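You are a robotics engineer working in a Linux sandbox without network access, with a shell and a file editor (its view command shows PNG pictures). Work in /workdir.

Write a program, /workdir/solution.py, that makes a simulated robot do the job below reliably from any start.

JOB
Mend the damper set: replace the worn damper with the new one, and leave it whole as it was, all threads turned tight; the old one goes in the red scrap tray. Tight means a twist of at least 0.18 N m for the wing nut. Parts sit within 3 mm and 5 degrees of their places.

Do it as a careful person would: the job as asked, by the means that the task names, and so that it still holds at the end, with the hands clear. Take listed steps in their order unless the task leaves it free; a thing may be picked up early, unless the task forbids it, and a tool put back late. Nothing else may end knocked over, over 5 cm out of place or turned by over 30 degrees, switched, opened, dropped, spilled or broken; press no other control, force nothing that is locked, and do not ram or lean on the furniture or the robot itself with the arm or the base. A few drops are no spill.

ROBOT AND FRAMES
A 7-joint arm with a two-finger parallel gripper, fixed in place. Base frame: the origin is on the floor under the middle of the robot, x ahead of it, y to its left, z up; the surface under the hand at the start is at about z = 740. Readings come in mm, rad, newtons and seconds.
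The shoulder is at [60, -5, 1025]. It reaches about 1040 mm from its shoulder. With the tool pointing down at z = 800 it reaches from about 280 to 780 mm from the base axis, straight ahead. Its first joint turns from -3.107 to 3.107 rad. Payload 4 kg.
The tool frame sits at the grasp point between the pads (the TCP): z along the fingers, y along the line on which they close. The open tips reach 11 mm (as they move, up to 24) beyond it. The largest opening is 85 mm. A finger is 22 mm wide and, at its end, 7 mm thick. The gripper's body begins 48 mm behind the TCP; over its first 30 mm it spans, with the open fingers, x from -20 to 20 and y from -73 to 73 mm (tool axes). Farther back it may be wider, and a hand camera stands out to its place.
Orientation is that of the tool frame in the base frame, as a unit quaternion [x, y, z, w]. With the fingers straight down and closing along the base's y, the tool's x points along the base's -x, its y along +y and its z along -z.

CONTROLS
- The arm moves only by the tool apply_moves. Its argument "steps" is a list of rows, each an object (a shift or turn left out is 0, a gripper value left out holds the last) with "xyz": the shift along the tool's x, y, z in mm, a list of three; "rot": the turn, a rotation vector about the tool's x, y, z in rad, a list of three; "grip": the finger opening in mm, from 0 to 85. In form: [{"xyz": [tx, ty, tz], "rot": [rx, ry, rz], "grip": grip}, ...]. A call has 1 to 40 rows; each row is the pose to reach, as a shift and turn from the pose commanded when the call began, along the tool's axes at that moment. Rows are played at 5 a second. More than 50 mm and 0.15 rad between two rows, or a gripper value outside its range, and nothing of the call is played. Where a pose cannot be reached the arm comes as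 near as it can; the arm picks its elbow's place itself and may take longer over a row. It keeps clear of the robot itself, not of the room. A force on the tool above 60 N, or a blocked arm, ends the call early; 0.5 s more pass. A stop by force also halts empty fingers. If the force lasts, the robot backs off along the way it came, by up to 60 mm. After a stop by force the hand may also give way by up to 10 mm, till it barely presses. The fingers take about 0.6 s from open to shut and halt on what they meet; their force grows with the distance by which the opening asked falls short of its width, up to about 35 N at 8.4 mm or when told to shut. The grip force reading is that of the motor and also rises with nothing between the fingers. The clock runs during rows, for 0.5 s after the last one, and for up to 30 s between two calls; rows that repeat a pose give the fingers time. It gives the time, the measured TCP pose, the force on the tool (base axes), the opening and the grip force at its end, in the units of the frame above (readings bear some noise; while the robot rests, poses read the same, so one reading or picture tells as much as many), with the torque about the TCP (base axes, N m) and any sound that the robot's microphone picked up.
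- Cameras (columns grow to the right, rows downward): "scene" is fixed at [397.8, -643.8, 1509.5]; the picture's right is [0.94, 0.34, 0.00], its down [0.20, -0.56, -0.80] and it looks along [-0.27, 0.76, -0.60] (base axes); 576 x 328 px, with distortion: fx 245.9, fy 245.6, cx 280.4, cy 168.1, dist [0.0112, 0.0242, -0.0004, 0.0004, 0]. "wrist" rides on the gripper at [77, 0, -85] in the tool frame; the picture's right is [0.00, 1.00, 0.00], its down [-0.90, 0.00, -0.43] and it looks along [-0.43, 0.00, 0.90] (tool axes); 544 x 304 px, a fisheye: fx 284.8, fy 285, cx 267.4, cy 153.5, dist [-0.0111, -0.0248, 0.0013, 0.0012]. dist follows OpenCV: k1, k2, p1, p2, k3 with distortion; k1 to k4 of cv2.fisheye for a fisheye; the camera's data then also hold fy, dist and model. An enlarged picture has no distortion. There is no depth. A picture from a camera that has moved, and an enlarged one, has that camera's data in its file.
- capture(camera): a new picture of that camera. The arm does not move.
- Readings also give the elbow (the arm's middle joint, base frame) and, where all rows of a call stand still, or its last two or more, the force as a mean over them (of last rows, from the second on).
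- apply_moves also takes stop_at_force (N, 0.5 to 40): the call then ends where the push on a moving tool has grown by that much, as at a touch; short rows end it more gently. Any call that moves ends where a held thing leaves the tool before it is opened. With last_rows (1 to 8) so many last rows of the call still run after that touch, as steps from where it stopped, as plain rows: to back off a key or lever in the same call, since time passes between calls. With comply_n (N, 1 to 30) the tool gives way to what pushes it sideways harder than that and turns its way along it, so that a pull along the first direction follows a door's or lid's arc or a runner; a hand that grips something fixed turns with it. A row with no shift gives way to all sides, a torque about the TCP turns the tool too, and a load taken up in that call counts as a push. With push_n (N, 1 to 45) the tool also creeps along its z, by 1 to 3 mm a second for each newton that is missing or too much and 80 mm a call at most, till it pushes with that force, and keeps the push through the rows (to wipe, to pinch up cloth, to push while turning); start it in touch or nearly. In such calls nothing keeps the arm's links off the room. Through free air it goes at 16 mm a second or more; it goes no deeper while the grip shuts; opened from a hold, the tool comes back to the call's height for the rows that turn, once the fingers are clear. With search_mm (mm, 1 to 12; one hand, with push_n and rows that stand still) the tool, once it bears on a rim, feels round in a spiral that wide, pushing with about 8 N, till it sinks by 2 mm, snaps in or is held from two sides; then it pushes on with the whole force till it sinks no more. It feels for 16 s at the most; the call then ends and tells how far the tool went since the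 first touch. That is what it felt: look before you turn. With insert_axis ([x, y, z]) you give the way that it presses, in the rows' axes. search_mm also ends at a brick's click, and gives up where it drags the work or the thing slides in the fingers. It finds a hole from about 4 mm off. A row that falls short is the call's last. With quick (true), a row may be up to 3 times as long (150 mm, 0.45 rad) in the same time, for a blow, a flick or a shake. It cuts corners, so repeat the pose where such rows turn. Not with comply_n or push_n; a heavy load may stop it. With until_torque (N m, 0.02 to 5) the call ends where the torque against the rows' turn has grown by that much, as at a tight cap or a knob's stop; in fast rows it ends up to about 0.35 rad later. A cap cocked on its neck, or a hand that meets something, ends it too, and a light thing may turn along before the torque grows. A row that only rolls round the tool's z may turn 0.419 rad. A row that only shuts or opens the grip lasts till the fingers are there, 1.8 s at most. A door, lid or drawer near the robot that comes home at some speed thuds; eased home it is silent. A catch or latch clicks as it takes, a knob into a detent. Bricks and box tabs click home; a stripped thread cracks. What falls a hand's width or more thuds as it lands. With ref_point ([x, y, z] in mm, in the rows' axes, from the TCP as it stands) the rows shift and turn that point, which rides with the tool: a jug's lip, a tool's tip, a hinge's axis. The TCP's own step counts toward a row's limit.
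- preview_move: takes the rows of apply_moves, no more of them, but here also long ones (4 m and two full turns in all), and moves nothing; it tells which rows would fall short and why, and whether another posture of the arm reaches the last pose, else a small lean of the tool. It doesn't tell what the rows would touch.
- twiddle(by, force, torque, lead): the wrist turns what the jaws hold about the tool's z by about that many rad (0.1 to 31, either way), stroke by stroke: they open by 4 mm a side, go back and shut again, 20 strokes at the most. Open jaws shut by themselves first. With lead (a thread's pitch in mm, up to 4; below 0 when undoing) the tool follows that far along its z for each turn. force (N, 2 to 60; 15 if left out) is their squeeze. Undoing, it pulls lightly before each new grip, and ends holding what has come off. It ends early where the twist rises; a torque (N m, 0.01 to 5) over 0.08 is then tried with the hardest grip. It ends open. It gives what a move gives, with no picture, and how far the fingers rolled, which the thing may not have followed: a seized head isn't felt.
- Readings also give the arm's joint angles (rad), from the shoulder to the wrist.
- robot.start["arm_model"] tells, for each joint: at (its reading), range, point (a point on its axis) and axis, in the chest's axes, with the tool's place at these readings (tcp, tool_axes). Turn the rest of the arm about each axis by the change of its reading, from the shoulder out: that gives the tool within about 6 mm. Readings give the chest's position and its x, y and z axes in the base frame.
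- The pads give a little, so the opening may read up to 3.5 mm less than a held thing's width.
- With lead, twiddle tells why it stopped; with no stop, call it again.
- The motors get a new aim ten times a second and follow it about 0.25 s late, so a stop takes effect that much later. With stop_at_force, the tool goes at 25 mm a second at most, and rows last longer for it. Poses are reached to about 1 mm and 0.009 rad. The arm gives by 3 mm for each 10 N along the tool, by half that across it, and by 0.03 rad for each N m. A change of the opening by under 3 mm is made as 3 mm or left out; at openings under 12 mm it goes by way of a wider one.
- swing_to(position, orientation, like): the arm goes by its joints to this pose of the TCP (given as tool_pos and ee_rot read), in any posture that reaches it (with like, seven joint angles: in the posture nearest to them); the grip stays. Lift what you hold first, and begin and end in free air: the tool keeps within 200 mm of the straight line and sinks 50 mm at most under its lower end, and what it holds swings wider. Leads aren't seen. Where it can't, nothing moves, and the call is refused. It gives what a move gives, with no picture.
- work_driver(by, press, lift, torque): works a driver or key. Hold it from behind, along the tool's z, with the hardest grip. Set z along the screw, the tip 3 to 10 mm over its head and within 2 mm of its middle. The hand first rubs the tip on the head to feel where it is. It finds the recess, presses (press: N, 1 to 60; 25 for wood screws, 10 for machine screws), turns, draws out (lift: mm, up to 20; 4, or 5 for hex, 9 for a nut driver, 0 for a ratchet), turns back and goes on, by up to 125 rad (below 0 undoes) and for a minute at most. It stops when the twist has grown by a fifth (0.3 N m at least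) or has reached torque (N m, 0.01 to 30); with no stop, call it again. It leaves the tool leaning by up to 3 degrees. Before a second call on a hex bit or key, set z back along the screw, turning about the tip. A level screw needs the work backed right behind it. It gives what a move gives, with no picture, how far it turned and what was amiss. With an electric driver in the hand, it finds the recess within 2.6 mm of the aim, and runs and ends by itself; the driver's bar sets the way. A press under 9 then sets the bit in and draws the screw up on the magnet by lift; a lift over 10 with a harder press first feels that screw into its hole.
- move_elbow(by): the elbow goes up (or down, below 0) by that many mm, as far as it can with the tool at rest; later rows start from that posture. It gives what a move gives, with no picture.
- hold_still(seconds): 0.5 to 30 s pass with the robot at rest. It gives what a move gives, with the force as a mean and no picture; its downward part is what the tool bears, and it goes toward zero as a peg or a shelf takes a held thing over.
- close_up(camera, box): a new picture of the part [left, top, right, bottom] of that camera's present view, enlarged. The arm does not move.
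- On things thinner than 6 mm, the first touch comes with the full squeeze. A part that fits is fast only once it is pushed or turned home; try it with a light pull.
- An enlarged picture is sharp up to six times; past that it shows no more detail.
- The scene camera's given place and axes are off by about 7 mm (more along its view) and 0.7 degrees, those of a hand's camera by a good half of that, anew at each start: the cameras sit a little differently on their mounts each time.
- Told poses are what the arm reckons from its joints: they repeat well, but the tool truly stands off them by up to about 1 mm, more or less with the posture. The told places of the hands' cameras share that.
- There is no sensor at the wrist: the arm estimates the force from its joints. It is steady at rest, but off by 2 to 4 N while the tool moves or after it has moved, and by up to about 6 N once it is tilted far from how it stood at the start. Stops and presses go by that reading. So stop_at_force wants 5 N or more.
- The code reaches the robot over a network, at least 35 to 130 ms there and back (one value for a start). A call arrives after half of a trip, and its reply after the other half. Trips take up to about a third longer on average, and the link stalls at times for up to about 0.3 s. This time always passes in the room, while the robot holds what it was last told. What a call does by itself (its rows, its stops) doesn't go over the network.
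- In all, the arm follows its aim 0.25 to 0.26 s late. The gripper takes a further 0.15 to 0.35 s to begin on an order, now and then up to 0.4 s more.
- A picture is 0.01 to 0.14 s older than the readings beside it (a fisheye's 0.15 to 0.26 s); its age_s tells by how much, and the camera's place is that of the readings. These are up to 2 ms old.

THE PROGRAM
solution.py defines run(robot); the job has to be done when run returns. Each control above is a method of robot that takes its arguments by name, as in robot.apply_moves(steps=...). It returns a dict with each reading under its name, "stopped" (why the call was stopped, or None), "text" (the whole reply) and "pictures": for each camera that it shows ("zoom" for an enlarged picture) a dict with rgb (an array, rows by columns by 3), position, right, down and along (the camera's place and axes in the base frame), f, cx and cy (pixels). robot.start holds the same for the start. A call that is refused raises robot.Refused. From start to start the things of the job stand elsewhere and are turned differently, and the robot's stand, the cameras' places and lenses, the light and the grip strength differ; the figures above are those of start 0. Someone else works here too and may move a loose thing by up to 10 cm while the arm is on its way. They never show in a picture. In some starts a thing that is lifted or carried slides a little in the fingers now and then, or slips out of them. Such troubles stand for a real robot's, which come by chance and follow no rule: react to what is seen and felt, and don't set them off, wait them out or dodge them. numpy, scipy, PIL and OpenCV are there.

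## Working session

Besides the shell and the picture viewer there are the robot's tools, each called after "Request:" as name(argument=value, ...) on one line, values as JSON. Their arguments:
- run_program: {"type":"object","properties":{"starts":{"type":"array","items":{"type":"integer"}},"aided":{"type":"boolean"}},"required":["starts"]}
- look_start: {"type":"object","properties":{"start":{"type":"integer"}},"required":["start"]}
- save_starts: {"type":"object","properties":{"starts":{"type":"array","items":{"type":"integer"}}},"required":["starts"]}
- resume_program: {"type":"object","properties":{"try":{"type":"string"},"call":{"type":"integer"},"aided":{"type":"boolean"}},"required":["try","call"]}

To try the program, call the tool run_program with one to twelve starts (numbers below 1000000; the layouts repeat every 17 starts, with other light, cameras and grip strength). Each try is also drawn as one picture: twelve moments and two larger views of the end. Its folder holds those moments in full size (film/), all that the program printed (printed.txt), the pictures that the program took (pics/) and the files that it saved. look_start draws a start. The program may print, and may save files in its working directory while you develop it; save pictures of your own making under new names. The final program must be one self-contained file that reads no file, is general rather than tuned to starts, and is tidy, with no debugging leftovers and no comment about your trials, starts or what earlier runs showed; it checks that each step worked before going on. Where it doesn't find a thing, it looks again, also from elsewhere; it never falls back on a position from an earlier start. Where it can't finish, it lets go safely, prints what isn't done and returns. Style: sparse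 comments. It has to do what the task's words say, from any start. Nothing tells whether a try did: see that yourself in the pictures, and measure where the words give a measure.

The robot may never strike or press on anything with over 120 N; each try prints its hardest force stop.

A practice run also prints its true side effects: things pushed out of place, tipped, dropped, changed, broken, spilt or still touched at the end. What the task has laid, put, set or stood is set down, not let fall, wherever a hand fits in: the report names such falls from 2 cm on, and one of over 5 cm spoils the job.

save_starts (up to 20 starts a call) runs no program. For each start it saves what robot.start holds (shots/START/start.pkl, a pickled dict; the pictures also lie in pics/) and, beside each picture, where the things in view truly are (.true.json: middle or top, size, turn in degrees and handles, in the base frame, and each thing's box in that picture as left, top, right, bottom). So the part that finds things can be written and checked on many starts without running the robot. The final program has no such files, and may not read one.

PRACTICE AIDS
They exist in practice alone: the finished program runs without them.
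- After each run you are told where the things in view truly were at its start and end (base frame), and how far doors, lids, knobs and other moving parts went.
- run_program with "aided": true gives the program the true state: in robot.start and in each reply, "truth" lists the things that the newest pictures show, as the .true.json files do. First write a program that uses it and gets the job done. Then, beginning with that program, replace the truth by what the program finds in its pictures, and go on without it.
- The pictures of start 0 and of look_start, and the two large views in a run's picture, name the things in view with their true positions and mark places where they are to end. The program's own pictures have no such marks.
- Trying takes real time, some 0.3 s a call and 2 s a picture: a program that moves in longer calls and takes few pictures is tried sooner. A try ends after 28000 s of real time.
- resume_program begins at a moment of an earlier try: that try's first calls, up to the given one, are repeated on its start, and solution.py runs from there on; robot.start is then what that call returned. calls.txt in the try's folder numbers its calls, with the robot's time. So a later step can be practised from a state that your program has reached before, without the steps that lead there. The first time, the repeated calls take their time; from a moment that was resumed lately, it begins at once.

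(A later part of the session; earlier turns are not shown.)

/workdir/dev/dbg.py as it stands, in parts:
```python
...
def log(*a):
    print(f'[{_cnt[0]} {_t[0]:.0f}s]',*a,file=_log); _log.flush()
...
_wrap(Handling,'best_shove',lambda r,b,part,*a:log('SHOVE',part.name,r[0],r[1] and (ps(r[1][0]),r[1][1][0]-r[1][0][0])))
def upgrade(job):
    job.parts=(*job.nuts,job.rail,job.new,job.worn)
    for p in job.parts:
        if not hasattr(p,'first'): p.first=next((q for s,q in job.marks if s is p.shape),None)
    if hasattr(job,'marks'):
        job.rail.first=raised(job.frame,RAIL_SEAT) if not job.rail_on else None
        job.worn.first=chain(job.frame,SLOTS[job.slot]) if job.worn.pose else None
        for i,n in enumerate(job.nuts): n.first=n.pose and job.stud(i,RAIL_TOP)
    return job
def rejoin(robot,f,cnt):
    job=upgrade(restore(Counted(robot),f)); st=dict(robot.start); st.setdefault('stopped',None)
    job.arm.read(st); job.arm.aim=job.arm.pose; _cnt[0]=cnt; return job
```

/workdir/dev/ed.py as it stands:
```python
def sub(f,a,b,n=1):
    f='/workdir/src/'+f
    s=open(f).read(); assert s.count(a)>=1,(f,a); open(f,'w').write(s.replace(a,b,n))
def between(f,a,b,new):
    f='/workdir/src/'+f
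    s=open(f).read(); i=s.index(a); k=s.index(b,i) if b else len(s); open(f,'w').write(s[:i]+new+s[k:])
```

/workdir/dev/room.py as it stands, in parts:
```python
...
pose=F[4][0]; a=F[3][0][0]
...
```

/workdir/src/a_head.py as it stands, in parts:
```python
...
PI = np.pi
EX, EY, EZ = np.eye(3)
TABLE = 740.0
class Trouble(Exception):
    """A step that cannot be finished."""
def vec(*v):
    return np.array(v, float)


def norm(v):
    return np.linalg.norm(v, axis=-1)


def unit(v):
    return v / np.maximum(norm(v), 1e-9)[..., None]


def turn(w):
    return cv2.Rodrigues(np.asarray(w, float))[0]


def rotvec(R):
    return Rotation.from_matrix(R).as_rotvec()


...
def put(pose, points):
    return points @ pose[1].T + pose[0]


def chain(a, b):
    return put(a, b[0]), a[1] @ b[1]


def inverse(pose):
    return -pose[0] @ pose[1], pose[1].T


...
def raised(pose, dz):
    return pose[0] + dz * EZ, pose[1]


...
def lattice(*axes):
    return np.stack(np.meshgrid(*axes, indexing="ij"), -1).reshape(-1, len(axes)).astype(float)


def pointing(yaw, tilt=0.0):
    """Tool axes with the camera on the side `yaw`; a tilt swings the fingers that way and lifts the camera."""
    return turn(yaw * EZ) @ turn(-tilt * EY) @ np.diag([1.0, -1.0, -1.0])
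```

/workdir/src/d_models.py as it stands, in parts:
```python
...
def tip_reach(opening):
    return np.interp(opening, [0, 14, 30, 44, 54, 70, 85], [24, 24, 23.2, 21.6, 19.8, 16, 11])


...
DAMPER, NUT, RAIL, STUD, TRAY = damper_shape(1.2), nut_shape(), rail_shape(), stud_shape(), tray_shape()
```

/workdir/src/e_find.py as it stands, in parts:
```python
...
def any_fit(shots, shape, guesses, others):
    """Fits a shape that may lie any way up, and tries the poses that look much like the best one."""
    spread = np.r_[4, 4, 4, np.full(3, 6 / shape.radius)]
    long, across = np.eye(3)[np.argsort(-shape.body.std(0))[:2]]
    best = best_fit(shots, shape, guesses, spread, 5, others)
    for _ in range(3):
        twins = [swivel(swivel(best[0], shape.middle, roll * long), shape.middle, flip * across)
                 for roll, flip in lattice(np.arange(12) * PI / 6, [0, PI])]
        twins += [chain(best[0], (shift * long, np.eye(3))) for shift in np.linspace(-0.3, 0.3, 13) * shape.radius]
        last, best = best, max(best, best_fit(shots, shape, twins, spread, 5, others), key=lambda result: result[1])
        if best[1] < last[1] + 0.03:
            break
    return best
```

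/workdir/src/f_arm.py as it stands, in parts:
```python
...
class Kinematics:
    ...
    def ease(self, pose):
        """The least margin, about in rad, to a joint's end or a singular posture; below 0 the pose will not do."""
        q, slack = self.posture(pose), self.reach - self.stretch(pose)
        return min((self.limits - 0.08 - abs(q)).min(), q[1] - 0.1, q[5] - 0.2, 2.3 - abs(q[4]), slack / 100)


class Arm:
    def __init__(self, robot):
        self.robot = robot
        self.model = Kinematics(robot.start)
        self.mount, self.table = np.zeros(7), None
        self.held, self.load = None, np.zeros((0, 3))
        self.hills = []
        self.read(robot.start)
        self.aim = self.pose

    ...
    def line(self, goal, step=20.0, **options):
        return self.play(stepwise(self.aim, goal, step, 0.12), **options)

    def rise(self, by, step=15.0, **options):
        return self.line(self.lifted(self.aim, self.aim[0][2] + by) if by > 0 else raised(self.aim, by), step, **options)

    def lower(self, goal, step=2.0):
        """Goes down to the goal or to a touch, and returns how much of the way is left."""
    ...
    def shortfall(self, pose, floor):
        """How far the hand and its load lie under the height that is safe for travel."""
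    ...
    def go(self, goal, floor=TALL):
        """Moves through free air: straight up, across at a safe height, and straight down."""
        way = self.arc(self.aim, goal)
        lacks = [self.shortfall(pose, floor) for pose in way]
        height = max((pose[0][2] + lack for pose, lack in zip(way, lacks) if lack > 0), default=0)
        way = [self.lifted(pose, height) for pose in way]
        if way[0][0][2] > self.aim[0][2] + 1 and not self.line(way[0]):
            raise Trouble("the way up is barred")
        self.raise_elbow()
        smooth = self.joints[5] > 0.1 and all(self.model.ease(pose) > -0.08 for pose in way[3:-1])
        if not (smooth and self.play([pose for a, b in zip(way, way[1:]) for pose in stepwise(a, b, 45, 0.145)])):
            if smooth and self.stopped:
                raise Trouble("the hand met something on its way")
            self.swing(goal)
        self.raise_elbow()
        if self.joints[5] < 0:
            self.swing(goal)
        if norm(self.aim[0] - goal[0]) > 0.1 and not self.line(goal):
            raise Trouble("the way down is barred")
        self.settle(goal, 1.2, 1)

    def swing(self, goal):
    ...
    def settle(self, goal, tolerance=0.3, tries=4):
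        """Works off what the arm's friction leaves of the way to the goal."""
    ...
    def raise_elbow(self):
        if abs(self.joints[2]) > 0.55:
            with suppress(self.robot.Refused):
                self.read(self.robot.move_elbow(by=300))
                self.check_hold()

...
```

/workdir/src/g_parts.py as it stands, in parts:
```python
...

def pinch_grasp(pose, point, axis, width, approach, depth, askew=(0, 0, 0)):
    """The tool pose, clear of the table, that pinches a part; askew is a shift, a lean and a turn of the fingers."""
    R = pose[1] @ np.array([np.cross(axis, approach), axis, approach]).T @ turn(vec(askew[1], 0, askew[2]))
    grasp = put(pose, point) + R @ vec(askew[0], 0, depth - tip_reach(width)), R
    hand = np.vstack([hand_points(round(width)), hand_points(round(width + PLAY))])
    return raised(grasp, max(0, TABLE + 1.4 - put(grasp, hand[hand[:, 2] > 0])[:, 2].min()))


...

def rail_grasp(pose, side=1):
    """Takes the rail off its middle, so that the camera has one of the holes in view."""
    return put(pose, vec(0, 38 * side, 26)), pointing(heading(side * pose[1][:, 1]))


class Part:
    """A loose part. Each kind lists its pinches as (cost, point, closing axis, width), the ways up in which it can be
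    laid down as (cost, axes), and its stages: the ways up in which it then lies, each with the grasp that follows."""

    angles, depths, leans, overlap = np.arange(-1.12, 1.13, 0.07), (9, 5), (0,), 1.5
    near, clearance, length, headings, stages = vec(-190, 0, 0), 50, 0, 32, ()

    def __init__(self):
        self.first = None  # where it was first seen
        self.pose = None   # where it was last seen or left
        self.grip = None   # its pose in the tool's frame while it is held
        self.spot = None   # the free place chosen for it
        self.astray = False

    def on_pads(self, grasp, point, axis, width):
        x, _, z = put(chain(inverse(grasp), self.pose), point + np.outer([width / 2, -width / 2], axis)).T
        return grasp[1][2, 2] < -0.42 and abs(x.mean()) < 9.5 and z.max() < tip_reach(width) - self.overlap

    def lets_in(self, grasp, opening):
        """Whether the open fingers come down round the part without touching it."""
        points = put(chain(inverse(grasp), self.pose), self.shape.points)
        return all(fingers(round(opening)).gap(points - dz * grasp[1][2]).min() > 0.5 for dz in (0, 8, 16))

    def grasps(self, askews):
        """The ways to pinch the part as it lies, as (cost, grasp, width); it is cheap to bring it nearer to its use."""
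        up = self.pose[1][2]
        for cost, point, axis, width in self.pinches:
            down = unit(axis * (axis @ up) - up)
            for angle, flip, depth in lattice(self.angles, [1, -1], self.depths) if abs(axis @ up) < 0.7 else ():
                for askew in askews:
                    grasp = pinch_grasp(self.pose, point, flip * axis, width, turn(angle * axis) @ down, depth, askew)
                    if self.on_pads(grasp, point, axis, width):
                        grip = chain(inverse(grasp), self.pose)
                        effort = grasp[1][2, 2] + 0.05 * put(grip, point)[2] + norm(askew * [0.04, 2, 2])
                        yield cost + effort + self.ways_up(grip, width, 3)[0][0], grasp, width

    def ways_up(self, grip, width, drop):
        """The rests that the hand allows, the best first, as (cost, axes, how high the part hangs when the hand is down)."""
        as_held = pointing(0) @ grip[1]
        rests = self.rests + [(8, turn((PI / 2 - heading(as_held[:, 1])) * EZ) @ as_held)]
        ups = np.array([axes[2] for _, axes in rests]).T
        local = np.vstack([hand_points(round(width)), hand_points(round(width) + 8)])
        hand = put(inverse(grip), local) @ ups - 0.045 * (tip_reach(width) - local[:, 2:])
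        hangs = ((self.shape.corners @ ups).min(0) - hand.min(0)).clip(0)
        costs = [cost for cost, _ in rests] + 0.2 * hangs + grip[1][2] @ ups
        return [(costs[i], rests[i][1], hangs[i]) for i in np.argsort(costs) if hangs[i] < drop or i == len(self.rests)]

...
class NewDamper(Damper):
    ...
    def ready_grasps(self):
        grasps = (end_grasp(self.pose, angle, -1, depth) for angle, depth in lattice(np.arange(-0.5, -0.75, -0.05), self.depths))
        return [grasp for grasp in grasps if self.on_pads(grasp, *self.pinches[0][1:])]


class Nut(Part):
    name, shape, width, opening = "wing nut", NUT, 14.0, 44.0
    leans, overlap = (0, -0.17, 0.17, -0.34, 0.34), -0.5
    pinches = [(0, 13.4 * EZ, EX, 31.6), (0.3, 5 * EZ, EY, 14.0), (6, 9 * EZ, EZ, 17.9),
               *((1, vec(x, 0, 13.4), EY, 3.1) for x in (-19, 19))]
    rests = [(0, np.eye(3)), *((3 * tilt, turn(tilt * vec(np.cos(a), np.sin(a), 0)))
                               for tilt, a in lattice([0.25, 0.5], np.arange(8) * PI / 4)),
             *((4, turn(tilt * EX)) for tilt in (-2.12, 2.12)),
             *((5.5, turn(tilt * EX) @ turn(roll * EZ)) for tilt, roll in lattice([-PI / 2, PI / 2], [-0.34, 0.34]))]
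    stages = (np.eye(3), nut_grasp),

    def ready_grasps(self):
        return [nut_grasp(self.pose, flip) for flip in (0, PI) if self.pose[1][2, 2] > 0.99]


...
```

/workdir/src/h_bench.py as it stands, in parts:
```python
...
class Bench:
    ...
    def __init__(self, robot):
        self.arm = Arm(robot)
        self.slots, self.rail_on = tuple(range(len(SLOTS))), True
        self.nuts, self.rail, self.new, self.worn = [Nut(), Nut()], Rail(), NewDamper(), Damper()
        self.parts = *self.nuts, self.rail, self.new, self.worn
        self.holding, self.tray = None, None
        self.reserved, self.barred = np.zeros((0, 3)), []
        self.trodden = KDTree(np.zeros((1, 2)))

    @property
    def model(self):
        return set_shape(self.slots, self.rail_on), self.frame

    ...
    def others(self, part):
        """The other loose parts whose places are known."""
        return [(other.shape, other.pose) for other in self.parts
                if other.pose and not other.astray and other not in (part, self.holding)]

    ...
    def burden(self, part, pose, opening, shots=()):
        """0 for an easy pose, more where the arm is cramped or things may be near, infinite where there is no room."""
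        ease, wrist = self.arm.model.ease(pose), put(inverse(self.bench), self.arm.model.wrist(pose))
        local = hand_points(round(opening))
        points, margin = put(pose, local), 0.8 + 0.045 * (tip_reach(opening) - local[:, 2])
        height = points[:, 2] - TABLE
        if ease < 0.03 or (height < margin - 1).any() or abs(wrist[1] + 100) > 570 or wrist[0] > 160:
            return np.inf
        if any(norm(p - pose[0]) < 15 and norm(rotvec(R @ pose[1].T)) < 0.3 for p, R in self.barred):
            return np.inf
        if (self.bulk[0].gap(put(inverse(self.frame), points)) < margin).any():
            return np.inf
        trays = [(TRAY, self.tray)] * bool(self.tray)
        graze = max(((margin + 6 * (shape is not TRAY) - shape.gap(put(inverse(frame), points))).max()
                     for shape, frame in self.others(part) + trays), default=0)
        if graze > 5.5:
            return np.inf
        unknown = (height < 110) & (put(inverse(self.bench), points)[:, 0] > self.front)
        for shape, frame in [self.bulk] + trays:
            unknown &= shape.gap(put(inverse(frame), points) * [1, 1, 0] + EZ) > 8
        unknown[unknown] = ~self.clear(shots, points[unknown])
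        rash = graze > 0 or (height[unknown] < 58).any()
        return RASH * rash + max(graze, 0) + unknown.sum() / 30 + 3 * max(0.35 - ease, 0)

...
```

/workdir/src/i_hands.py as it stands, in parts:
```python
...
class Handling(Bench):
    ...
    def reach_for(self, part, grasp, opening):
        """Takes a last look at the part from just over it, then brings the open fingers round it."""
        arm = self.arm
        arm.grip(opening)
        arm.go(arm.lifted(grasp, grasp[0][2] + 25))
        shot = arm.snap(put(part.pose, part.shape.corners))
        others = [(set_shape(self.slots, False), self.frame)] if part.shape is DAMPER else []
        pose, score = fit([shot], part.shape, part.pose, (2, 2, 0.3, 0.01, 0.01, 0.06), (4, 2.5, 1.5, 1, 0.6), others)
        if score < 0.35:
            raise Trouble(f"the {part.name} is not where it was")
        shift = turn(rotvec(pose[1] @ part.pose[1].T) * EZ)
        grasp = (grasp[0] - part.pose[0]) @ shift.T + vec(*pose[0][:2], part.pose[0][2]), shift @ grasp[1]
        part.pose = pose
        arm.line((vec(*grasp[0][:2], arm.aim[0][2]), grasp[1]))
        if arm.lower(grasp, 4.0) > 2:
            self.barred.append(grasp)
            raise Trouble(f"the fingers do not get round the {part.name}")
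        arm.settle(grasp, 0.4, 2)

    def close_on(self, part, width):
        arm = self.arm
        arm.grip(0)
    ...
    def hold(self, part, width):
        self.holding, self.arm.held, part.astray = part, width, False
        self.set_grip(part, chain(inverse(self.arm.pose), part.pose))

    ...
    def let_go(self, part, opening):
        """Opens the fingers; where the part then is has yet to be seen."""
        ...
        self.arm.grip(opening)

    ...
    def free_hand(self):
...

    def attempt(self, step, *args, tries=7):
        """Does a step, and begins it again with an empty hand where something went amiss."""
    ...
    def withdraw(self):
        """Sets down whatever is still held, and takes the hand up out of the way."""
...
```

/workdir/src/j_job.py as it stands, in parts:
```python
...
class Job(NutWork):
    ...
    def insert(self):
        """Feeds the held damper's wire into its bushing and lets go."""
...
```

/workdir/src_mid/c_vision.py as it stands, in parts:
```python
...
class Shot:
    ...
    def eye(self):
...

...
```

```bash
cd /workdir; sed -n '/^\[1406/,/^\[1688/p' runs/045_start36/log.txt | grep -v 'scan\|any_fit\|likely\|TROUBLE attempt\|STOP play\|LOCATED\| go ' | cut -c1-190; echo; sed -n '/^\[613/,/^\[650/p' runs/044_start35/log.txt | grep -v 'scan\|any_fit\|likely\|TROUBLE attempt\|LOCATED' | cut -c1-250
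```

```text
[1406 2206s]   fit best:glance<find<lay_ready NUT [31, 32] 0.78 [489.1 306.9 748.3] up[ 0.34  0.94 -0.01] hd91
[1406 2206s] found wing nut [489.1 306.9 748.3] up[ 0.34  0.94 -0.01] hd91
[1412 2215s]   fit reach_for<take<pick_up NUT [33] 0.81 [489.3 307.3 748.1] up[ 0.34  0.94 -0.01] hd90 d [ 0.1  0.4 -0.2] [-0.1 -0.3 -0.6]
[1414 2218s] lower reach_for<take<pick_up left 0.0 p [503.  304.4 768.5] err [-0.62 -0.51 -0.29] [-0.15 -0.2  -0.05] F [-0.5  0.1 -0.1] T [ 0.04 -0.14  0.24] g 43.9 q [ 0.45  0.85 -0.09  1.5
[1417 2220s] shut p [504.5 305.5 772.2] err [0.88 0.59 3.41] [ 0.32 -0.43  0.03] F [-0.7  0.8  3.3] T [-0.02 -0.16  0.09] g 21.3 q [ 0.44  0.84 -0.09  1.55 -0.18  0.72 -0.35] 
[1419 2223s] TROUBLE close_on<take<pick_up<lay_ready the fingers miss the wing nut
[1429 2239s]   fit best:glance<find<lay_ready NUT [34, 35] 0.78 [488.1 304.  748.1] up[ 0.34  0.94 -0.02] hd92
[1429 2239s] found wing nut [488.1 304.  748.1] up[ 0.34  0.94 -0.02] hd92
[1435 2253s]   fit reach_for<take<pick_up NUT [36] 0.91 [488.4 304.3 748. ] up[ 0.33  0.94 -0.02] hd92 d [ 0.2  0.3 -0.1] [-0.1 -0.1  0.4]
[1437 2256s] lower reach_for<take<pick_up left 0.0 p [501.1 304.5 764.1] err [-0.66 -0.34 -0.33] [ 0.08 -0.23  0.13] F [-1.4  1.5 -1.6] T [-0.17 -0.29  0.28] g 44.5 q [ 0.51  0.87 -0.16  1.5
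[1440 2259s] shut p [501.8 303.9 763.8] err [ 0.04 -0.94 -0.63] [-0.04 -0.    0.25] F [-1.8  1.5 -0.6] T [-0.11 -0.45  0.11] g 31.7 q [ 0.5   0.87 -0.17  1.51  0.18  0.77  2.44] 
[1441 2260s] hold take<pick_up<lay_ready wing nut 31.7 tool z [-0.  0. -1.]
[1444 2262s]   fit look_in_hand<lay<put_down NUT [37] 0.84 [13.4  0.4 15.7] up[-0.32 -0.95  0.01] hd90 d [-0.1 -0.6 -0.2] [ 0.7 -0.5 -0.1]
[1444 2262s] way wing nut [489.7 307.9 747.6] up[0.33 0.94 0.  ] hd90 tool z [ 0.01  0.01 -1.  ]
[1449 2266s]   fit look_in_hand<lay<put_down NUT [38] 0.8 [13.5  0.4 15.6] up[-0.31 -0.95  0.  ] hd90 d [ 0.1 -0.  -0.1] [ 0.4 -0.2  0. ]
[1453 2273s] lower lay<put_down<lay_ready left 6.7 p [503.6 306.4 763.9] err [0.1 0.  0. ] [0. 0. 0.] F [-2.4  0.2  1.2] T [-0.06 -0.5   0.22] g 31.7 q [ 0.48  0.87 -0.18  1.52  0.18  0.76  
[1466 2293s]   fit best:glance<find<lay_ready NUT [39, 40] 0.82 [489.7 306.7 747.6] up[ 0.33  0.94 -0.02] hd89
[1466 2293s] found wing nut [489.7 306.7 747.6] up[ 0.33  0.94 -0.02] hd89
[1473 2308s]   fit reach_for<take<pick_up NUT [41] 0.91 [490.4 307.2 747.6] up[ 0.33  0.94 -0.01] hd89 d [ 0.7  0.4 -0. ] [-0.3 -0.1  0.4]
[1475 2311s] lower reach_for<take<pick_up left 0.0 p [503.8 306.8 765.1] err [-0.01 -0.16  0.7 ] [ 0.03  0.12 -0.04] F [-3.   1.7 -1.4] T [-0.19 -0.57  0.12] g 43.9 q [ 0.54  0.87 -0.11  1.5
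[1478 2314s] shut p [504.4 307.4 764. ] err [ 0.59  0.44 -0.4 ] [-0.2  -0.34 -0.04] F [ 0.3  1.  -2.2] T [-0.07 -0.27  0.13] g 12.7 q [ 0.54  0.87 -0.11  1.5   0.13  0.77  2.42] 
[1480 2316s] TROUBLE close_on<take<pick_up<lay_ready the fingers miss the wing nut
[1490 2333s]   fit best:glance<find<lay_ready NUT [42, 43] 0.16 [490.2 306.4 747.2] up[ 0.33  0.94 -0.02] hd82
[1541 2409s] found wing nut [495.3 293.3 752.1] up[ 0.01 -0.85 -0.53] hd-85
[1546 2425s]   fit reach_for<take<pick_up NUT [57] 0.93 [495.8 293.3 751.9] up[ 0.01 -0.85 -0.52] hd-85 d [ 0.5 -0.  -0.2] [ 0.  -0.1 -0. ]
[1548 2428s] lower reach_for<take<pick_up left 0.0 p [515.8 295.3 766.9] err [ 0.16  0.37 -0.08] [0.23 0.1  0.16] F [-2.4  0.4 -0.2] T [-0.09 -0.31  0.31] g 43.9 q [ 0.41  1.21 -0.19  0.81 -
[1551 2431s] shut p [516.1 294.9 769.1] err [ 0.46 -0.03  2.12] [ 0.23 -0.01  0.17] F [-1.9  2.8  1.7] T [-0.31 -0.22  0.28] g 0.0 q [ 0.41  1.21 -0.19  0.81 -0.02  1.58 -0.43] 
[1553 2434s] TROUBLE close_on<take<pick_up<lay_ready the fingers miss the wing nut
[1563 2450s]   fit best:glance<find<lay_ready NUT [58, 59] 0.54 [492.  293.6 751.5] up[ 0.   -0.86 -0.51] hd-96
[1615 2524s] found wing nut [491.  294.  751.5] up[ 0.    0.85 -0.52] hd82
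[1620 2540s]   fit reach_for<take<pick_up NUT [73] 0.92 [490.8 294.3 751.4] up[ 0.    0.86 -0.52] hd82 d [-0.2  0.3 -0.1] [-0.  -0.3 -0.1]
[1622 2542s] lower reach_for<take<pick_up left 0.0 p [499.7 293.2 766.5] err [-0.43  0.27  0.72] [-0.   -0.01  0.02] F [ 0.1  0.1 -2.3] T [-0.07 -0.34  0.25] g 43.7 q [ 0.69  0.8   0.08  1.6
[1625 2545s] shut p [499.7 293.1 765.9] err [-0.43  0.17  0.12] [ 0.11 -0.02  0.03] F [-0.3  1.2 -1.4] T [-0.26 -0.22  0.22] g 32.0 q [ 0.69  0.8   0.08  1.68  0.07  0.57 -0.84] 
[1626 2546s] hold take<pick_up<lay_ready wing nut 32.0 tool z [ 0.14 -0.01 -0.99]
[1629 2549s]   fit look_in_hand<lay<put_down NUT [74] 0.99 [-11.1   0.1  13.2] up[-0.   -0.78  0.63] hd-90 d [-0.2 -0.1  0. ] [ 0.1  0.1 -0.1]
[1629 2549s] way wing nut [491.1 309.9 750.7] up[ 0.    0.85 -0.52] hd79 tool z [ 0.13 -0.03 -0.99]
[1633 2551s]   fit look_in_hand<lay<put_down NUT [75] 0.99 [-11.2   0.1  13.2] up[-0.   -0.78  0.63] hd-90 d [-0.1  0.   0.1] [0. 0. 0.]
[1637 2558s] lower lay<put_down<lay_ready left 6.4 p [499.9 307.7 765.7] err [0.  0.1 0. ] [ 0.11 -0.01  0.12] F [-0.3  2.7  0.8] T [-0.38 -0.14  0.29] g 32.0 q [ 0.73  0.81  0.1   1.63  0.0
[1651 2578s]   fit best:glance<find<lay_ready NUT [76, 77] 0.79 [491.5 309.  751.8] up[ 0.    0.85 -0.52] hd79
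[1651 2578s] found wing nut [491.5 309.  751.8] up[ 0.    0.85 -0.52] hd79
[1656 2586s]   fit reach_for<take<pick_up NUT [78] 0.9 [491.1 309.4 751.8] up[ 0.    0.85 -0.52] hd79 d [-0.3  0.4 -0. ] [ 0.  -0.1 -0.1]
[1658 2589s] lower reach_for<take<pick_up left 0.0 p [501.4 307.8 764. ] err [ 0.03  0.46 -1.13] [-0.51  0.16 -0.1 ] F [-0.2  0.5  1.8] T [-0.22 -0.04  0.26] g 43.2 q [ 0.7   0.84  0.1   1.5
[1661 2592s] shut p [500.9 307.7 765.2] err [-0.47  0.36  0.07] [ 0.07  0.21 -0.08] F [-0.7 -0.3 -0.9] T [ 0.02 -0.39  0.19] g 32.0 q [ 0.69  0.84  0.09  1.57 -0.03  0.69 -0.8 ] 
[1662 2593s] hold take<pick_up<lay_ready wing nut 32.0 tool z [ 0.07 -0.01 -1.  ]
[1665 2595s]   fit look_in_hand<lay<put_down NUT [79] 0.84 [-11.8  -0.   12.5] up[ 0.   -0.81  0.58] hd-90 d [-1.  -0.3 -0.3] [-0.2 -0.4 -0.2]
[1665 2595s] way wing nut [491.1 309.9 750.7] up[ 0.    0.85 -0.52] hd79 tool z [ 0.07 -0.01 -1.  ]
[1669 2598s]   fit look_in_hand<lay<put_down NUT [80] 0.92 [-12.3  -0.2  12.4] up[ 0.01 -0.82  0.58] hd-90 d [-0.5 -0.1 -0.1] [-0.3  0.1  0.3]
[1673 2605s] lower lay<put_down<lay_ready left 6.1 p [501.5 308.4 764. ] err [0.1 0.1 0. ] [-0.11  0.01 -0.  ] F [-2.  -0.1  0.7] T [ 0.06 -0.35  0.14] g 32.0 q [ 0.69  0.84  0.09  1.58 -0.0
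[1687 2624s]   fit best:glance<find<lay_ready NUT [81, 82] 0.8 [491.9 309.9 751.5] up[-0.    0.85 -0.52] hd79
[1687 2624s] found wing nut [491.9 309.9 751.5] up[-0.    0.85 -0.52] hd79
[1693 2632s]   fit reach_for<take<pick_up NUT [83] 0.95 [491.5 310.5 751.4] up[-0.    0.85 -0.52] hd79 d [-0.4  0.6 -0. ] [ 0.  -0.1 -0.1]
[1695 2635s] lower reach_for<take<pick_up left 0.0 p [501.7 308.4 766.3] err [-0.09 -0.04  1.16] [-0.14  0.09 -0.05] F [-1.7  1.9 -1.2] T [-0.27 -0.49  0.26] g 43.9 q [ 0.71  0.84  0.11  1.5
[1698 2638s] shut p [501.8 308.5 764.9] err [ 0.01  0.06 -0.24] [-0.14  0.09 -0.05] F [-1.5  3.3 -0.4] T [-0.48 -0.42  0.23] g 32.0 q [ 0.71  0.84  0.11  1.56 -0.05  0.7  -0.8 ] 
[1699 2639s] hold take<pick_up<lay_ready wing nut 32.0 tool z [ 0.07 -0.02 -1.  ]
[1702 2641s]   fit look_in_hand<lay<put_down NUT [84] 1.0 [-11.4   0.   12.7] up[-0.   -0.81  0.58] hd-90 d [-0.  0.  0.] [-0.1 -0.2  0.1]
[1702 2641s] way wing nut [491.1 309.9 750.7] up[ 0.    0.85 -0.52] hd79 tool z [ 0.07 -0.02 -1.  ]
[1707 2645s]   fit look_in_hand<lay<put_down NUT [85] 1.0 [-11.4   0.   12.7] up[-0.   -0.81  0.58] hd-90 d [-0. -0.  0.] [ 0.  -0.1  0.1]
[1711 2652s] lower lay<put_down<lay_ready left 6.8 p [501.8 308.1 765. ] err [0.1 0.1 0. ] [0. 0. 0.] F [-0.8  1.6  0.2] T [-0.3  -0.24  0.23] g 32.0 q [ 0.7   0.84  0.11  1.57 -0.05  0.7  -
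[1725 2671s]   fit best:glance<find<lay_ready NUT [86, 87] 0.81 [492.  309.5 751.7] up[-0.    0.85 -0.52] hd79
[1725 2671s] found wing nut [492.  309.5 751.7] up[-0.    0.85 -0.52] hd79
[1730 2679s]   fit reach_for<take<pick_up NUT [88] 0.92 [491.6 309.8 751.7] up[-0.    0.85 -0.52] hd79 d [-0.4  0.4 -0. ] [ 0. -0. -0.]
[1732 2682s] lower reach_for<take<pick_up left 0.0 p [502.  307.5 764.4] err [ 0.13 -0.37 -0.74] [ 0.16 -0.05  0.09] F [-0.3  1.1  1.1] T [-0.23 -0.22  0.24] g 43.7 q [ 0.71  0.84  0.12  1.5
[1735 2684s] shut p [501.5 307.4 764.5] err [-0.37 -0.47 -0.64] [-0.38  0.23 -0.28] F [ 0.   0.  -0.5] T [ 0.02 -0.18  0.27] g 32.0 q [ 0.71  0.84  0.13  1.56 -0.06  0.7  -0.78] 
[1736 2685s] hold take<pick_up<lay_ready wing nut 32.0 tool z [ 0.06 -0.02 -1.  ]
[1739 2688s]   fit look_in_hand<lay<put_down NUT [89] 0.93 [-11.7  -0.   11.9] up[ 0.   -0.82  0.58] hd-90 d [-0.7  0.5 -0.3] [-0.5 -0.   0.4]
[1739 2688s] way wing nut [491.1 309.9 751. ] up[ 0.    0.85 -0.52] hd79 tool z [ 0.06 -0.01 -1.  ]
[1744 2691s]   fit look_in_hand<lay<put_down NUT [90] 0.99 [-11.9  -0.   11.9] up[ 0.   -0.82  0.57] hd-90 d [-0.2  0.  -0.1] [-0.1  0.2  0.1]
[1748 2698s] lower lay<put_down<lay_ready left 6.3 p [501.1 307.3 763.9] err [-0.9 -0.2  0. ] [0. 0. 0.] F [-2.5  0.7 -0.1] T [-0.14 -0.47  0.26] g 32.0 q [ 0.7   0.84  0.12  1.57 -0.07  0.7
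[1762 2718s]   fit best:glance<find<lay_ready NUT [91, 92] 0.81 [491.8 308.7 751.7] up[ 0.    0.85 -0.52] hd79
[1762 2718s] found wing nut [491.8 308.7 751.7] up[ 0.    0.85 -0.52] hd79
[1765 2725s] spot wing nut [469. 308. 740.] [-210.  150.    0.]
[1771 2732s]   fit reach_for<take<pick_up NUT [94] 0.9 [491.5 309.1 751.7] up[ 0.    0.85 -0.52] hd79 d [-0.3  0.3 -0. ] [ 0.  -0.1 -0.1]
[1773 2735s] lower reach_for<take<pick_up left 0.0 p [502.9 307.3 765.9] err [1.11 0.18 0.81] [ 0.03  0.09 -0.06] F [-1.7  0.9  0.9] T [-0.43 -0.39  0.24] g 43.7 q [ 0.68  0.84  0.07  1.57 -
[1776 2738s] shut p [501.1 306.8 764.9] err [-0.69 -0.32 -0.19] [-0.33 -0.1  -0.18] F [-1.1  1.5 -0.4] T [-0.33 -0.22  0.09] g 32.0 q [ 0.69  0.83  0.08  1.57 -0.01  0.69 -0.82] 
[1777 2739s] hold take<pick_up<lay_ready wing nut 32.0 tool z [ 0.07 -0.02 -1.  ]
[1780 2741s]   fit look_in_hand<lay<put_down NUT [95] 0.97 [-11.1  -0.   12.3] up[ 0.   -0.82  0.58] hd-90 d [-0.3  0.4 -0.1] [-0.4  0.2  0.3]
[1780 2741s] way wing nut [461.1 309.8 750.7] up[ 0.    0.85 -0.52] hd79 tool z [ 0.07 -0.01 -1.  ]
[1785 2744s]   fit look_in_hand<lay<put_down NUT [96] 1.0 [-11.2  -0.1  12.3] up[ 0.   -0.82  0.58] hd-89 d [-0. -0. -0.] [-0.1  0.2  0.4]
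[1789 2751s] lower lay<put_down<lay_ready left 6.7 p [470.8 307.1 764.4] err [-0.4 -0.2  0. ] [-0.11  0.01 -0.  ] F [-1.3  1.9  1.6] T [-0.18 -0.34  0.39] g 32.0 q [ 0.72  0.8   0.08  1.67 -
[1801 2769s]   fit best:glance<find<lay_ready NUT [97, 98] 0.82 [461.7 308.6 751.8] up[-0.    0.85 -0.52] hd80
[1801 2769s] found wing nut [461.7 308.6 751.8] up[-0.    0.85 -0.52] hd80
[1804 2776s] spot wing nut [469. 308. 740.] [-210.  150.    0.]
[1809 2783s]   fit reach_for<take<pick_up NUT [100] 0.96 [461.9 308.3 751.7] up[-0.    0.85 -0.52] hd80 d [ 0.2 -0.2 -0.2] [-0.1 -0.1 -0.4]
[1811 2786s] lower reach_for<take<pick_up left 0.0 p [480.9 304.7 766.2] err [-0.34 -0.12 -0.25] [-0.22 -0.16 -0.01] F [-3.4  2.7  0.3] T [-0.24 -0.47  0.42] g 43.7 q [ 0.39  1.2  -0.09  0.9
[1814 2789s] shut p [481.4 305.3 766.6] err [0.16 0.48 0.15] [ 0.32  0.52 -0.05] F [-2.8  1.3 -0.1] T [-0.07 -0.27  0.16] g 31.2 q [ 0.38  1.2  -0.1   0.91 -0.27  1.56 -0.55] 
[1815 2790s] hold take<pick_up<lay_ready wing nut 31.2 tool z [-0.59  0.11 -0.8 ]
[1818 2792s]   fit look_in_hand<lay<put_down NUT [101] 0.92 [-7.3  0.4 23.6] up[ 0.   -0.99 -0.1 ] hd-91 d [-0.4 -0.2 -0.2] [ 0.2  0.7 -0.7]
[1818 2792s] way wing nut [464.3 312.2 743.4] up[0.   0.48 0.88] hd45 tool z [ 0.59 -0.58 -0.57]
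[1825 2802s]   fit look_in_hand<lay<put_down NUT [102] 0.95 [-7.4  0.4 23.6] up[-0.   -0.99 -0.11] hd-91 d [-0.   0.1 -0. ] [ 0.4  0.1 -0.5]
[1829 2810s] lower lay<put_down<lay_ready left 7.5 p [453.5 322.7 764.3] err [0.1 0.  0. ] [0. 0. 0.] F [-0.4  1.9 -0.5] T [-0.25 -0.5   0.12] g 31.2 q [ 1.24  1.13  0.13  1.46  0.84  1.18 -
[1843 2830s]   fit best:glance<find<lay_ready NUT [103, 104] 0.2 [462.  313.3 744. ] up[0.01 0.47 0.88] hd46
[1892 2896s] found wing nut [463.1 311.2 741.2] up[-0. -0.  1.] hd39
[1899 2915s]   fit reach_for<take<fetch NUT [118] 0.92 [464.  311.2 741.2] up[ 0.   -0.01  1.  ] hd39 d [ 1.  0. -0.] [-0.1 -0.2 -0.1]
[1901 2918s] lower reach_for<take<fetch left 0.0 p [464.4 311.1 767.6] err [ 0.36 -0.14  0.37] [ 0.18 -0.18  0.37] F [-1.8  1.6  1.4] T [-0.17 -0.37  0.21] g 44.7 q [ 0.4   0.86 -0.42  1.61 
[1904 2921s] shut p [463.9 310.7 766.5] err [-0.14 -0.54 -0.73] [ 0.18 -0.18  0.27] F [-0.6  0.1 -0.5] T [-0.1  -0.44 -0.1 ] g 14.0 q [ 0.4   0.86 -0.41  1.61  0.46  0.76 -0.34] 
[1905 2922s] hold take<fetch<park wing nut 14.0 tool z [ 0.  0. -1.]
[1910 2929s] spot wing nut [469. 308. 740.] [-210.  150.    0.]
[1912 2930s]   fit look_in_hand<lay<put_down NUT [120] 0.99 [ 0.3  0.2 25.2] up[ 0.    0.01 -1.  ] hd-0 d [-0.   0.5 -0.1] [-0.2  0.  -0.3]
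[1912 2930s] way wing nut [468.7 307.8 740. ] up[0. 0. 1.] hd0 tool z [ 0.    0.01 -1.  ]
[1917 2936s]   fit look_in_hand<lay<put_down NUT [121] 0.94 [ 0.4  0.2 25.2] up[ 0.01  0.01 -1.  ] hd-0 d [ 0.1  0.  -0.1] [-0.1 -0.3 -0.3]
[1921 2943s] lower lay<put_down<park left 6.9 p [468.5 308.3 766.1] err [0.1 0.1 0. ] [-0.   -0.    0.11] F [-1.1  1.4  1.7] T [-0.17 -0.43  0.16] g 14.0 q [ 0.48  0.83 -0.27  1.62  0.29  0.
[1925 2947s] STEP <lambda> []

[613 981s] found wing nut [  -7.  -413.9  751. ] up[ 0.01 -0.85 -0.52] hd-108
[620 1001s]   fit reach_for<take<pick_up NUT [57] 0.83 [  -7.3 -414.2  751. ] up[ 0.01 -0.85 -0.52] hd-107 d [-0.3 -0.2 -0.1] [-0.1 -0.2  0.8]
[622 1003s] lower reach_for<take<pick_up left 0.0 p [   9.1 -419.7  767.8] err [-0.79 -0.19  0.72] [-0.08  0.32 -0.03] F [ 0.5 -2.5  0.2] T [ 0.53 -0.13  0.09] g 43.9 q [-1.38  0.82 -0.    1.78  0.59  0.87  0.61] 
[625 1007s] shut p [   9.7 -420.1  767. ] err [-0.19 -0.59 -0.08] [ 0.01 -0.54 -0.08] F [ 0.3 -2.   0.5] T [ 0.38 -0.14  0.03] g 32.0 q [-1.39  0.82 -0.01  1.78  0.58  0.87  0.62] 
[626 1008s] hold take<pick_up<lay_ready wing nut 32.0 tool z [-0.44  0.13 -0.89]
[629 1010s]   fit look_in_hand<lay<put_down NUT [58] 0.93 [-8.6 -0.1 22.6] up[-0.01  1.    0.05] hd90 d [-0.1  0.5  0. ] [-0.2  1.2  0.2]
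[629 1010s] way wing nut [ -13.5 -425.2  744. ] up[-0.   -0.48  0.88] hd-146 tool z [ 0.51 -0.74 -0.44]
[633 1020s] TROUBLE go<lay<put_down<lay_ready the way down is barred
[636 1029s] go view<view<looks_bare p [ 114.9 -446.7  962.6] err [-0.07  0.05 -0.26] [-0.31  0.04  0.05] F [ 0.7 -0.6 -0.7] T [0.03 0.16 0.09] g 31.6 q [-0.84  0.32  0.75  1.87 -0.26  0.82  0.13] 
[638 1030s] spot wing nut [ 110. -430.  740.] [-150. -150.    0.]
[640 1032s]   fit look_in_hand<lay<put_down NUT [60] 0.91 [-8.6 -0.1 22.6] up[-0.01  1.    0.04] hd90 d [0.1 0.  0. ] [0.  0.4 0.1]
[640 1032s] way wing nut [ 105.5 -425.8  743.4] up[-0.   -0.48  0.88] hd-135 tool z [ 0.64 -0.63 -0.45]
[648 1046s] SWING go<lay<put_down p [  93.3 -413.8 1021.7] err [-0.42  0.61  0.6 ] [-0.14  0.5  -0.08] F [-0.9  1.5  1.8] T [-0.12  0.06  0.22] g 31.6 q [-2.15  0.27  0.08  2.34 -1.43  1.13  2.55] 
[649 1050s] TROUBLE go<lay<put_down<free_hand the way down is barred
[649 1050s] STEP <lambda> []
[654 1060s] spot wing nut [ 110. -430.  740.] [-150. -150.    0.]
[656 1062s]   fit look_in_hand<lay<put_down NUT [62] 0.88 [-10.2  -0.1  22.2] up[-0.    1.    0.02] hd90 d [-1.6  0.  -0.4] [ 0.1  1.1 -0. ]
[656 1062s] way wing nut [ 105.5 -425.8  743.4] up[-0.   -0.48  0.88] hd-135 tool z [ 0.63 -0.62 -0.46]
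[663 1075s] SWING go<lay<put_down p [  94.5 -415.6 1022.1] err [-0.27 -0.23 -0.58] [ 0.02 -0.08  0.15] F [0.3 2.1 1.4] T [-0.01  0.35  0.08] g 31.6 q [-2.12  0.26  0.1   2.33 -1.42  1.12  2.52] 
[664 1078s] TROUBLE go<lay<put_down<free_hand the way down is barred
[668 1088s] go view<view<looks_bare p [ 115.2 -446.8  963.1] err [ 0.23 -0.05  0.24] [0.01 0.36 0.01] F [-0.5 -1.4 -2.3] T [0.19 0.13 0.19] g 31.6 q [-0.83  0.33  0.75  1.86 -0.25  0.83  0.12] 
[670 1089s] spot wing nut [ 110. -430.  740.] [-150. -150.    0.]
[672 1090s]   fit look_in_hand<lay<put_down NUT [64] 0.9 [-10.3  -0.1  22.3] up[-0.    1.    0.01] hd90 d [-0.1  0.   0.1] [0.2 0.4 0.2]
[672 1090s] way wing nut [ 105.5 -425.8  743.4] up[-0.   -0.48  0.88] hd-135 tool z [ 0.63 -0.62 -0.47]
[680 1105s] SWING go<lay<put_down p [  94.6 -415.4 1023.2] err [-0.3  -0.05  0.29] [-0.02 -0.02 -0.3 ] F [-0.3  1.3  0.9] T [-0.06  0.28  0.09] g 31.6 q [-2.12  0.24  0.09  2.33 -1.43  1.1   2.51] 
[681 1108s] TROUBLE go<lay<put_down<free_hand the way down is barred
[689 1118s] lower withdraw<run left 68.1 p [  95.1 -423.8  808.1] err [ 0.  -0.5  0.9] [0. 0. 0.] F [-1.2  2.8  2.8] T [0.02 0.21 0.14] g 31.3 q [-1.46  1.28  1.01  2.41 -1.87  2.04  3.06] 
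[690 1119s] let go wing nut [ 105.5 -433.7  788.2] up[-0.02 -0.5   0.86] hd-135
```

```bash
cd /workdir; python - <<'EOF'
import sys; sys.path.insert(0,'dev')
from ed import *
sub('g_parts.py','''def pinch_grasp(pose, point, axis, width, approach, depth, askew=(0, 0, 0)):
    """The tool pose, clear of the table, that''','''def pinch_grasp(pose, point, axis, width, approach, depth, askew=(0, 0, 0), floor=TABLE):
    """The tool pose, clear of the floor, that''')
sub('g_parts.py','max(0, TABLE + 1.4 -','max(0, floor + 1.4 -')
sub('g_parts.py','''def rail_grasp(''','''def wing_grasp(pose, side):
    """Takes a nut that lies on its wing tips across them, leaning so that it can be stood up."""
    return pinch_grasp(pose, 13.4 * EZ, EX, 31.6, unit(vec(0, -side, -0.1)), 5)


def rail_grasp(''')
between('g_parts.py','    def on_pads(self','    def lets_in','''    def bite(self, grasp, point, axis, width):
        """How much more of the pads than it needs a pinch has on the part; below 0 it will not hold."""
        x, _, z = put(chain(inverse(grasp), self.pose), point + np.outer([width / 2, -width / 2], axis)).T
        return tip_reach(width) - z.max() - self.overlap if grasp[1][2, 2] < -0.42 and abs(x.mean()) < 9.5 else -1.0

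''')
between('g_parts.py','        up = self.pose[1][2]\n','    def ways_up','''        up, lowest = self.pose[1][2], put(self.pose, self.shape.points)[:, 2].min()
        floor = lowest if lowest > TABLE + 2.5 else TABLE
        for cost, point, axis, width in self.pinches:
            down = unit(axis * (axis @ up) - up)
            for angle, flip, depth in lattice(self.angles, [1, -1], self.depths) if abs(axis @ up) < 0.7 else ():
                for askew in askews:
                    grasp = pinch_grasp(self.pose, point, flip * axis, width, turn(angle * axis) @ down, depth, askew, floor)
                    bite = self.bite(grasp, point, axis, width)
                    if bite > 0:
                        grip = chain(inverse(grasp), self.pose)
                        effort = grasp[1][2, 2] - 0.05 * bite + self.caution * max(2 - bite, 0) + norm(askew * [0.04, 2, 2])
                        yield cost + effort + self.ways_up(grip, width, 3)[0][0], grasp, width

''')
sub('g_parts.py','self.on_pads(grasp, *self.pinches[0][1:])]','self.bite(grasp, *self.pinches[0][1:]) > 0]')
sub('g_parts.py','''    angles, depths, leans, overlap = np.arange(-1.12, 1.13, 0.07), (9, 5), (0,), 1.5
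''','''    angles, depths, leans, overlap, caution = np.arange(-1.12, 1.13, 0.07), (9, 5), (0,), 1.5, 0.0
''')
sub('g_parts.py','leans, overlap = (0, -0.17, 0.17, -0.34, 0.34), -0.5','leans, overlap, caution = (0, -0.17, 0.17, -0.34, 0.34), -0.5, 1.0')
sub('g_parts.py','''    stages = (np.eye(3), nut_grasp),
''','''    stages = (np.eye(3), nut_grasp), *((turn(2.12 * side * EX), partial(wing_grasp, side=side)) for side in (1, -1))
''')
# the arm
sub('f_arm.py','''        self.hills = []
''','''        self.hills, self.barred = [], []
''')
sub('f_arm.py','''        if norm(self.aim[0] - goal[0]) > 0.1 and not self.line(goal):
            raise Trouble("the way down is barred")
        self.settle(goal, 1.2, 1)
''','''        for _ in range(3):
            if norm(self.aim[0] - goal[0]) < 0.1 or self.line(goal):
                return self.settle(goal, 1.2, 1)
            if self.stopped:
                break
            self.raise_elbow()
        self.barred.append(goal)
        raise Trouble("the way down is barred")
''')
sub('h_bench.py','''        self.reserved, self.barred = np.zeros((0, 3)), []
        self.trodden = KDTree(np.zeros((1, 2)))
''','''        self.reserved, self.trodden = np.zeros((0, 3)), KDTree(np.zeros((1, 2)))
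''')
sub('h_bench.py','''norm(p - pose[0]) < 15 and norm(rotvec(R @ pose[1].T)) < 0.3 for p, R in self.barred''','''norm((p - pose[0]) * [1, 1, 0.4]) < 15 and norm(rotvec(R @ pose[1].T)) < 0.3 for p, R in self.arm.barred''')
sub('i_hands.py','self.barred.append','arm.barred.append',9)
sub('i_hands.py','in self.barred)','in self.arm.barred)')
sub('i_hands.py','''        arm.settle(grasp, 0.4, 2)
''','''        arm.settle(grasp, 0.4, 2)
        if part.shape is NUT and pose[1][2, 2] < 0.9:  # a low wing is caught only with the fingertips right down
            arm.lower(raised(grasp, -5), 1.0)
''')
EOF
sed -i 's/^def upgrade(job):/def upgrade(job):\n    job.arm.barred=getattr(job.arm,"barred",[])/' dev/dbg.py
cat > dev/e11.py <<'EOF'


import glob, random
def run(robot):
    t=robot.start['t']; R,cnt=next((r,c) for r,c,tt in CASES if abs(tt-t)<3)
    job=rejoin(robot,glob.glob(f'/workdir/runs/{R}/state_*_{cnt}.pickle')[0],cnt); arm=job.arm; LIMIT[0]=9000
    part=PART(job); rnd=random.Random(time.time())
    for k in range(LOOPS):
        c0=_cnt[0]
        try: job.attempt(job.fetch,part,tries=7)
        except Trouble as e: print('FAILED',k,e); break
        print(k,_cnt[0]-c0,end=' | '); log('LOOP',k,_cnt[0]-c0)
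        if k==LOOPS-1: break
        for _ in range(200):
            p=put(job.bench,vec(rnd.uniform(-230,-170),rnd.uniform(-200,200),rnd.uniform(*HIGH)))
            g=(p,turn(rnd.uniform(*TILT)*turn(rnd.uniform(0,7)*EZ)[:,0])@pointing(rnd.uniform(0,7) if part is not job.rail else job.ahead+PI/2+rnd.uniform(-.4,.4)))
            if arm.model.ease(g)>.3 and arm.shortfall(g,10)<0 and all(norm(q[0][:2]-p[:2])>90 for s,q in job.others(part)): break
        try:
            arm.go(g); job.let_go(part,arm.held+20); arm.rise(30)
        except Trouble: job.free_hand()
    job.withdraw()
EOF
for r in 033_start20 033_start32 033_start22; do f=$(ls runs/$r/state_nut_off0*); c=$(echo $f | sed 's/.*_\([0-9]*\).pickle/\1/'); echo $r $c $(sed -n ${c}p runs/$r/calls.txt); done;  ls runs/031_start21/state_nut_off0*;  ls runs/033_start29/state_nut_off0*
```

```text
033_start20 290 290 478.1 s apply_moves
033_start32 292 292 461.1 s apply_moves
033_start22 282 282 454.0 s apply_moves
runs/031_start21/state_nut_off0_303.pickle
runs/033_start29/state_nut_off0_325.pickle
```

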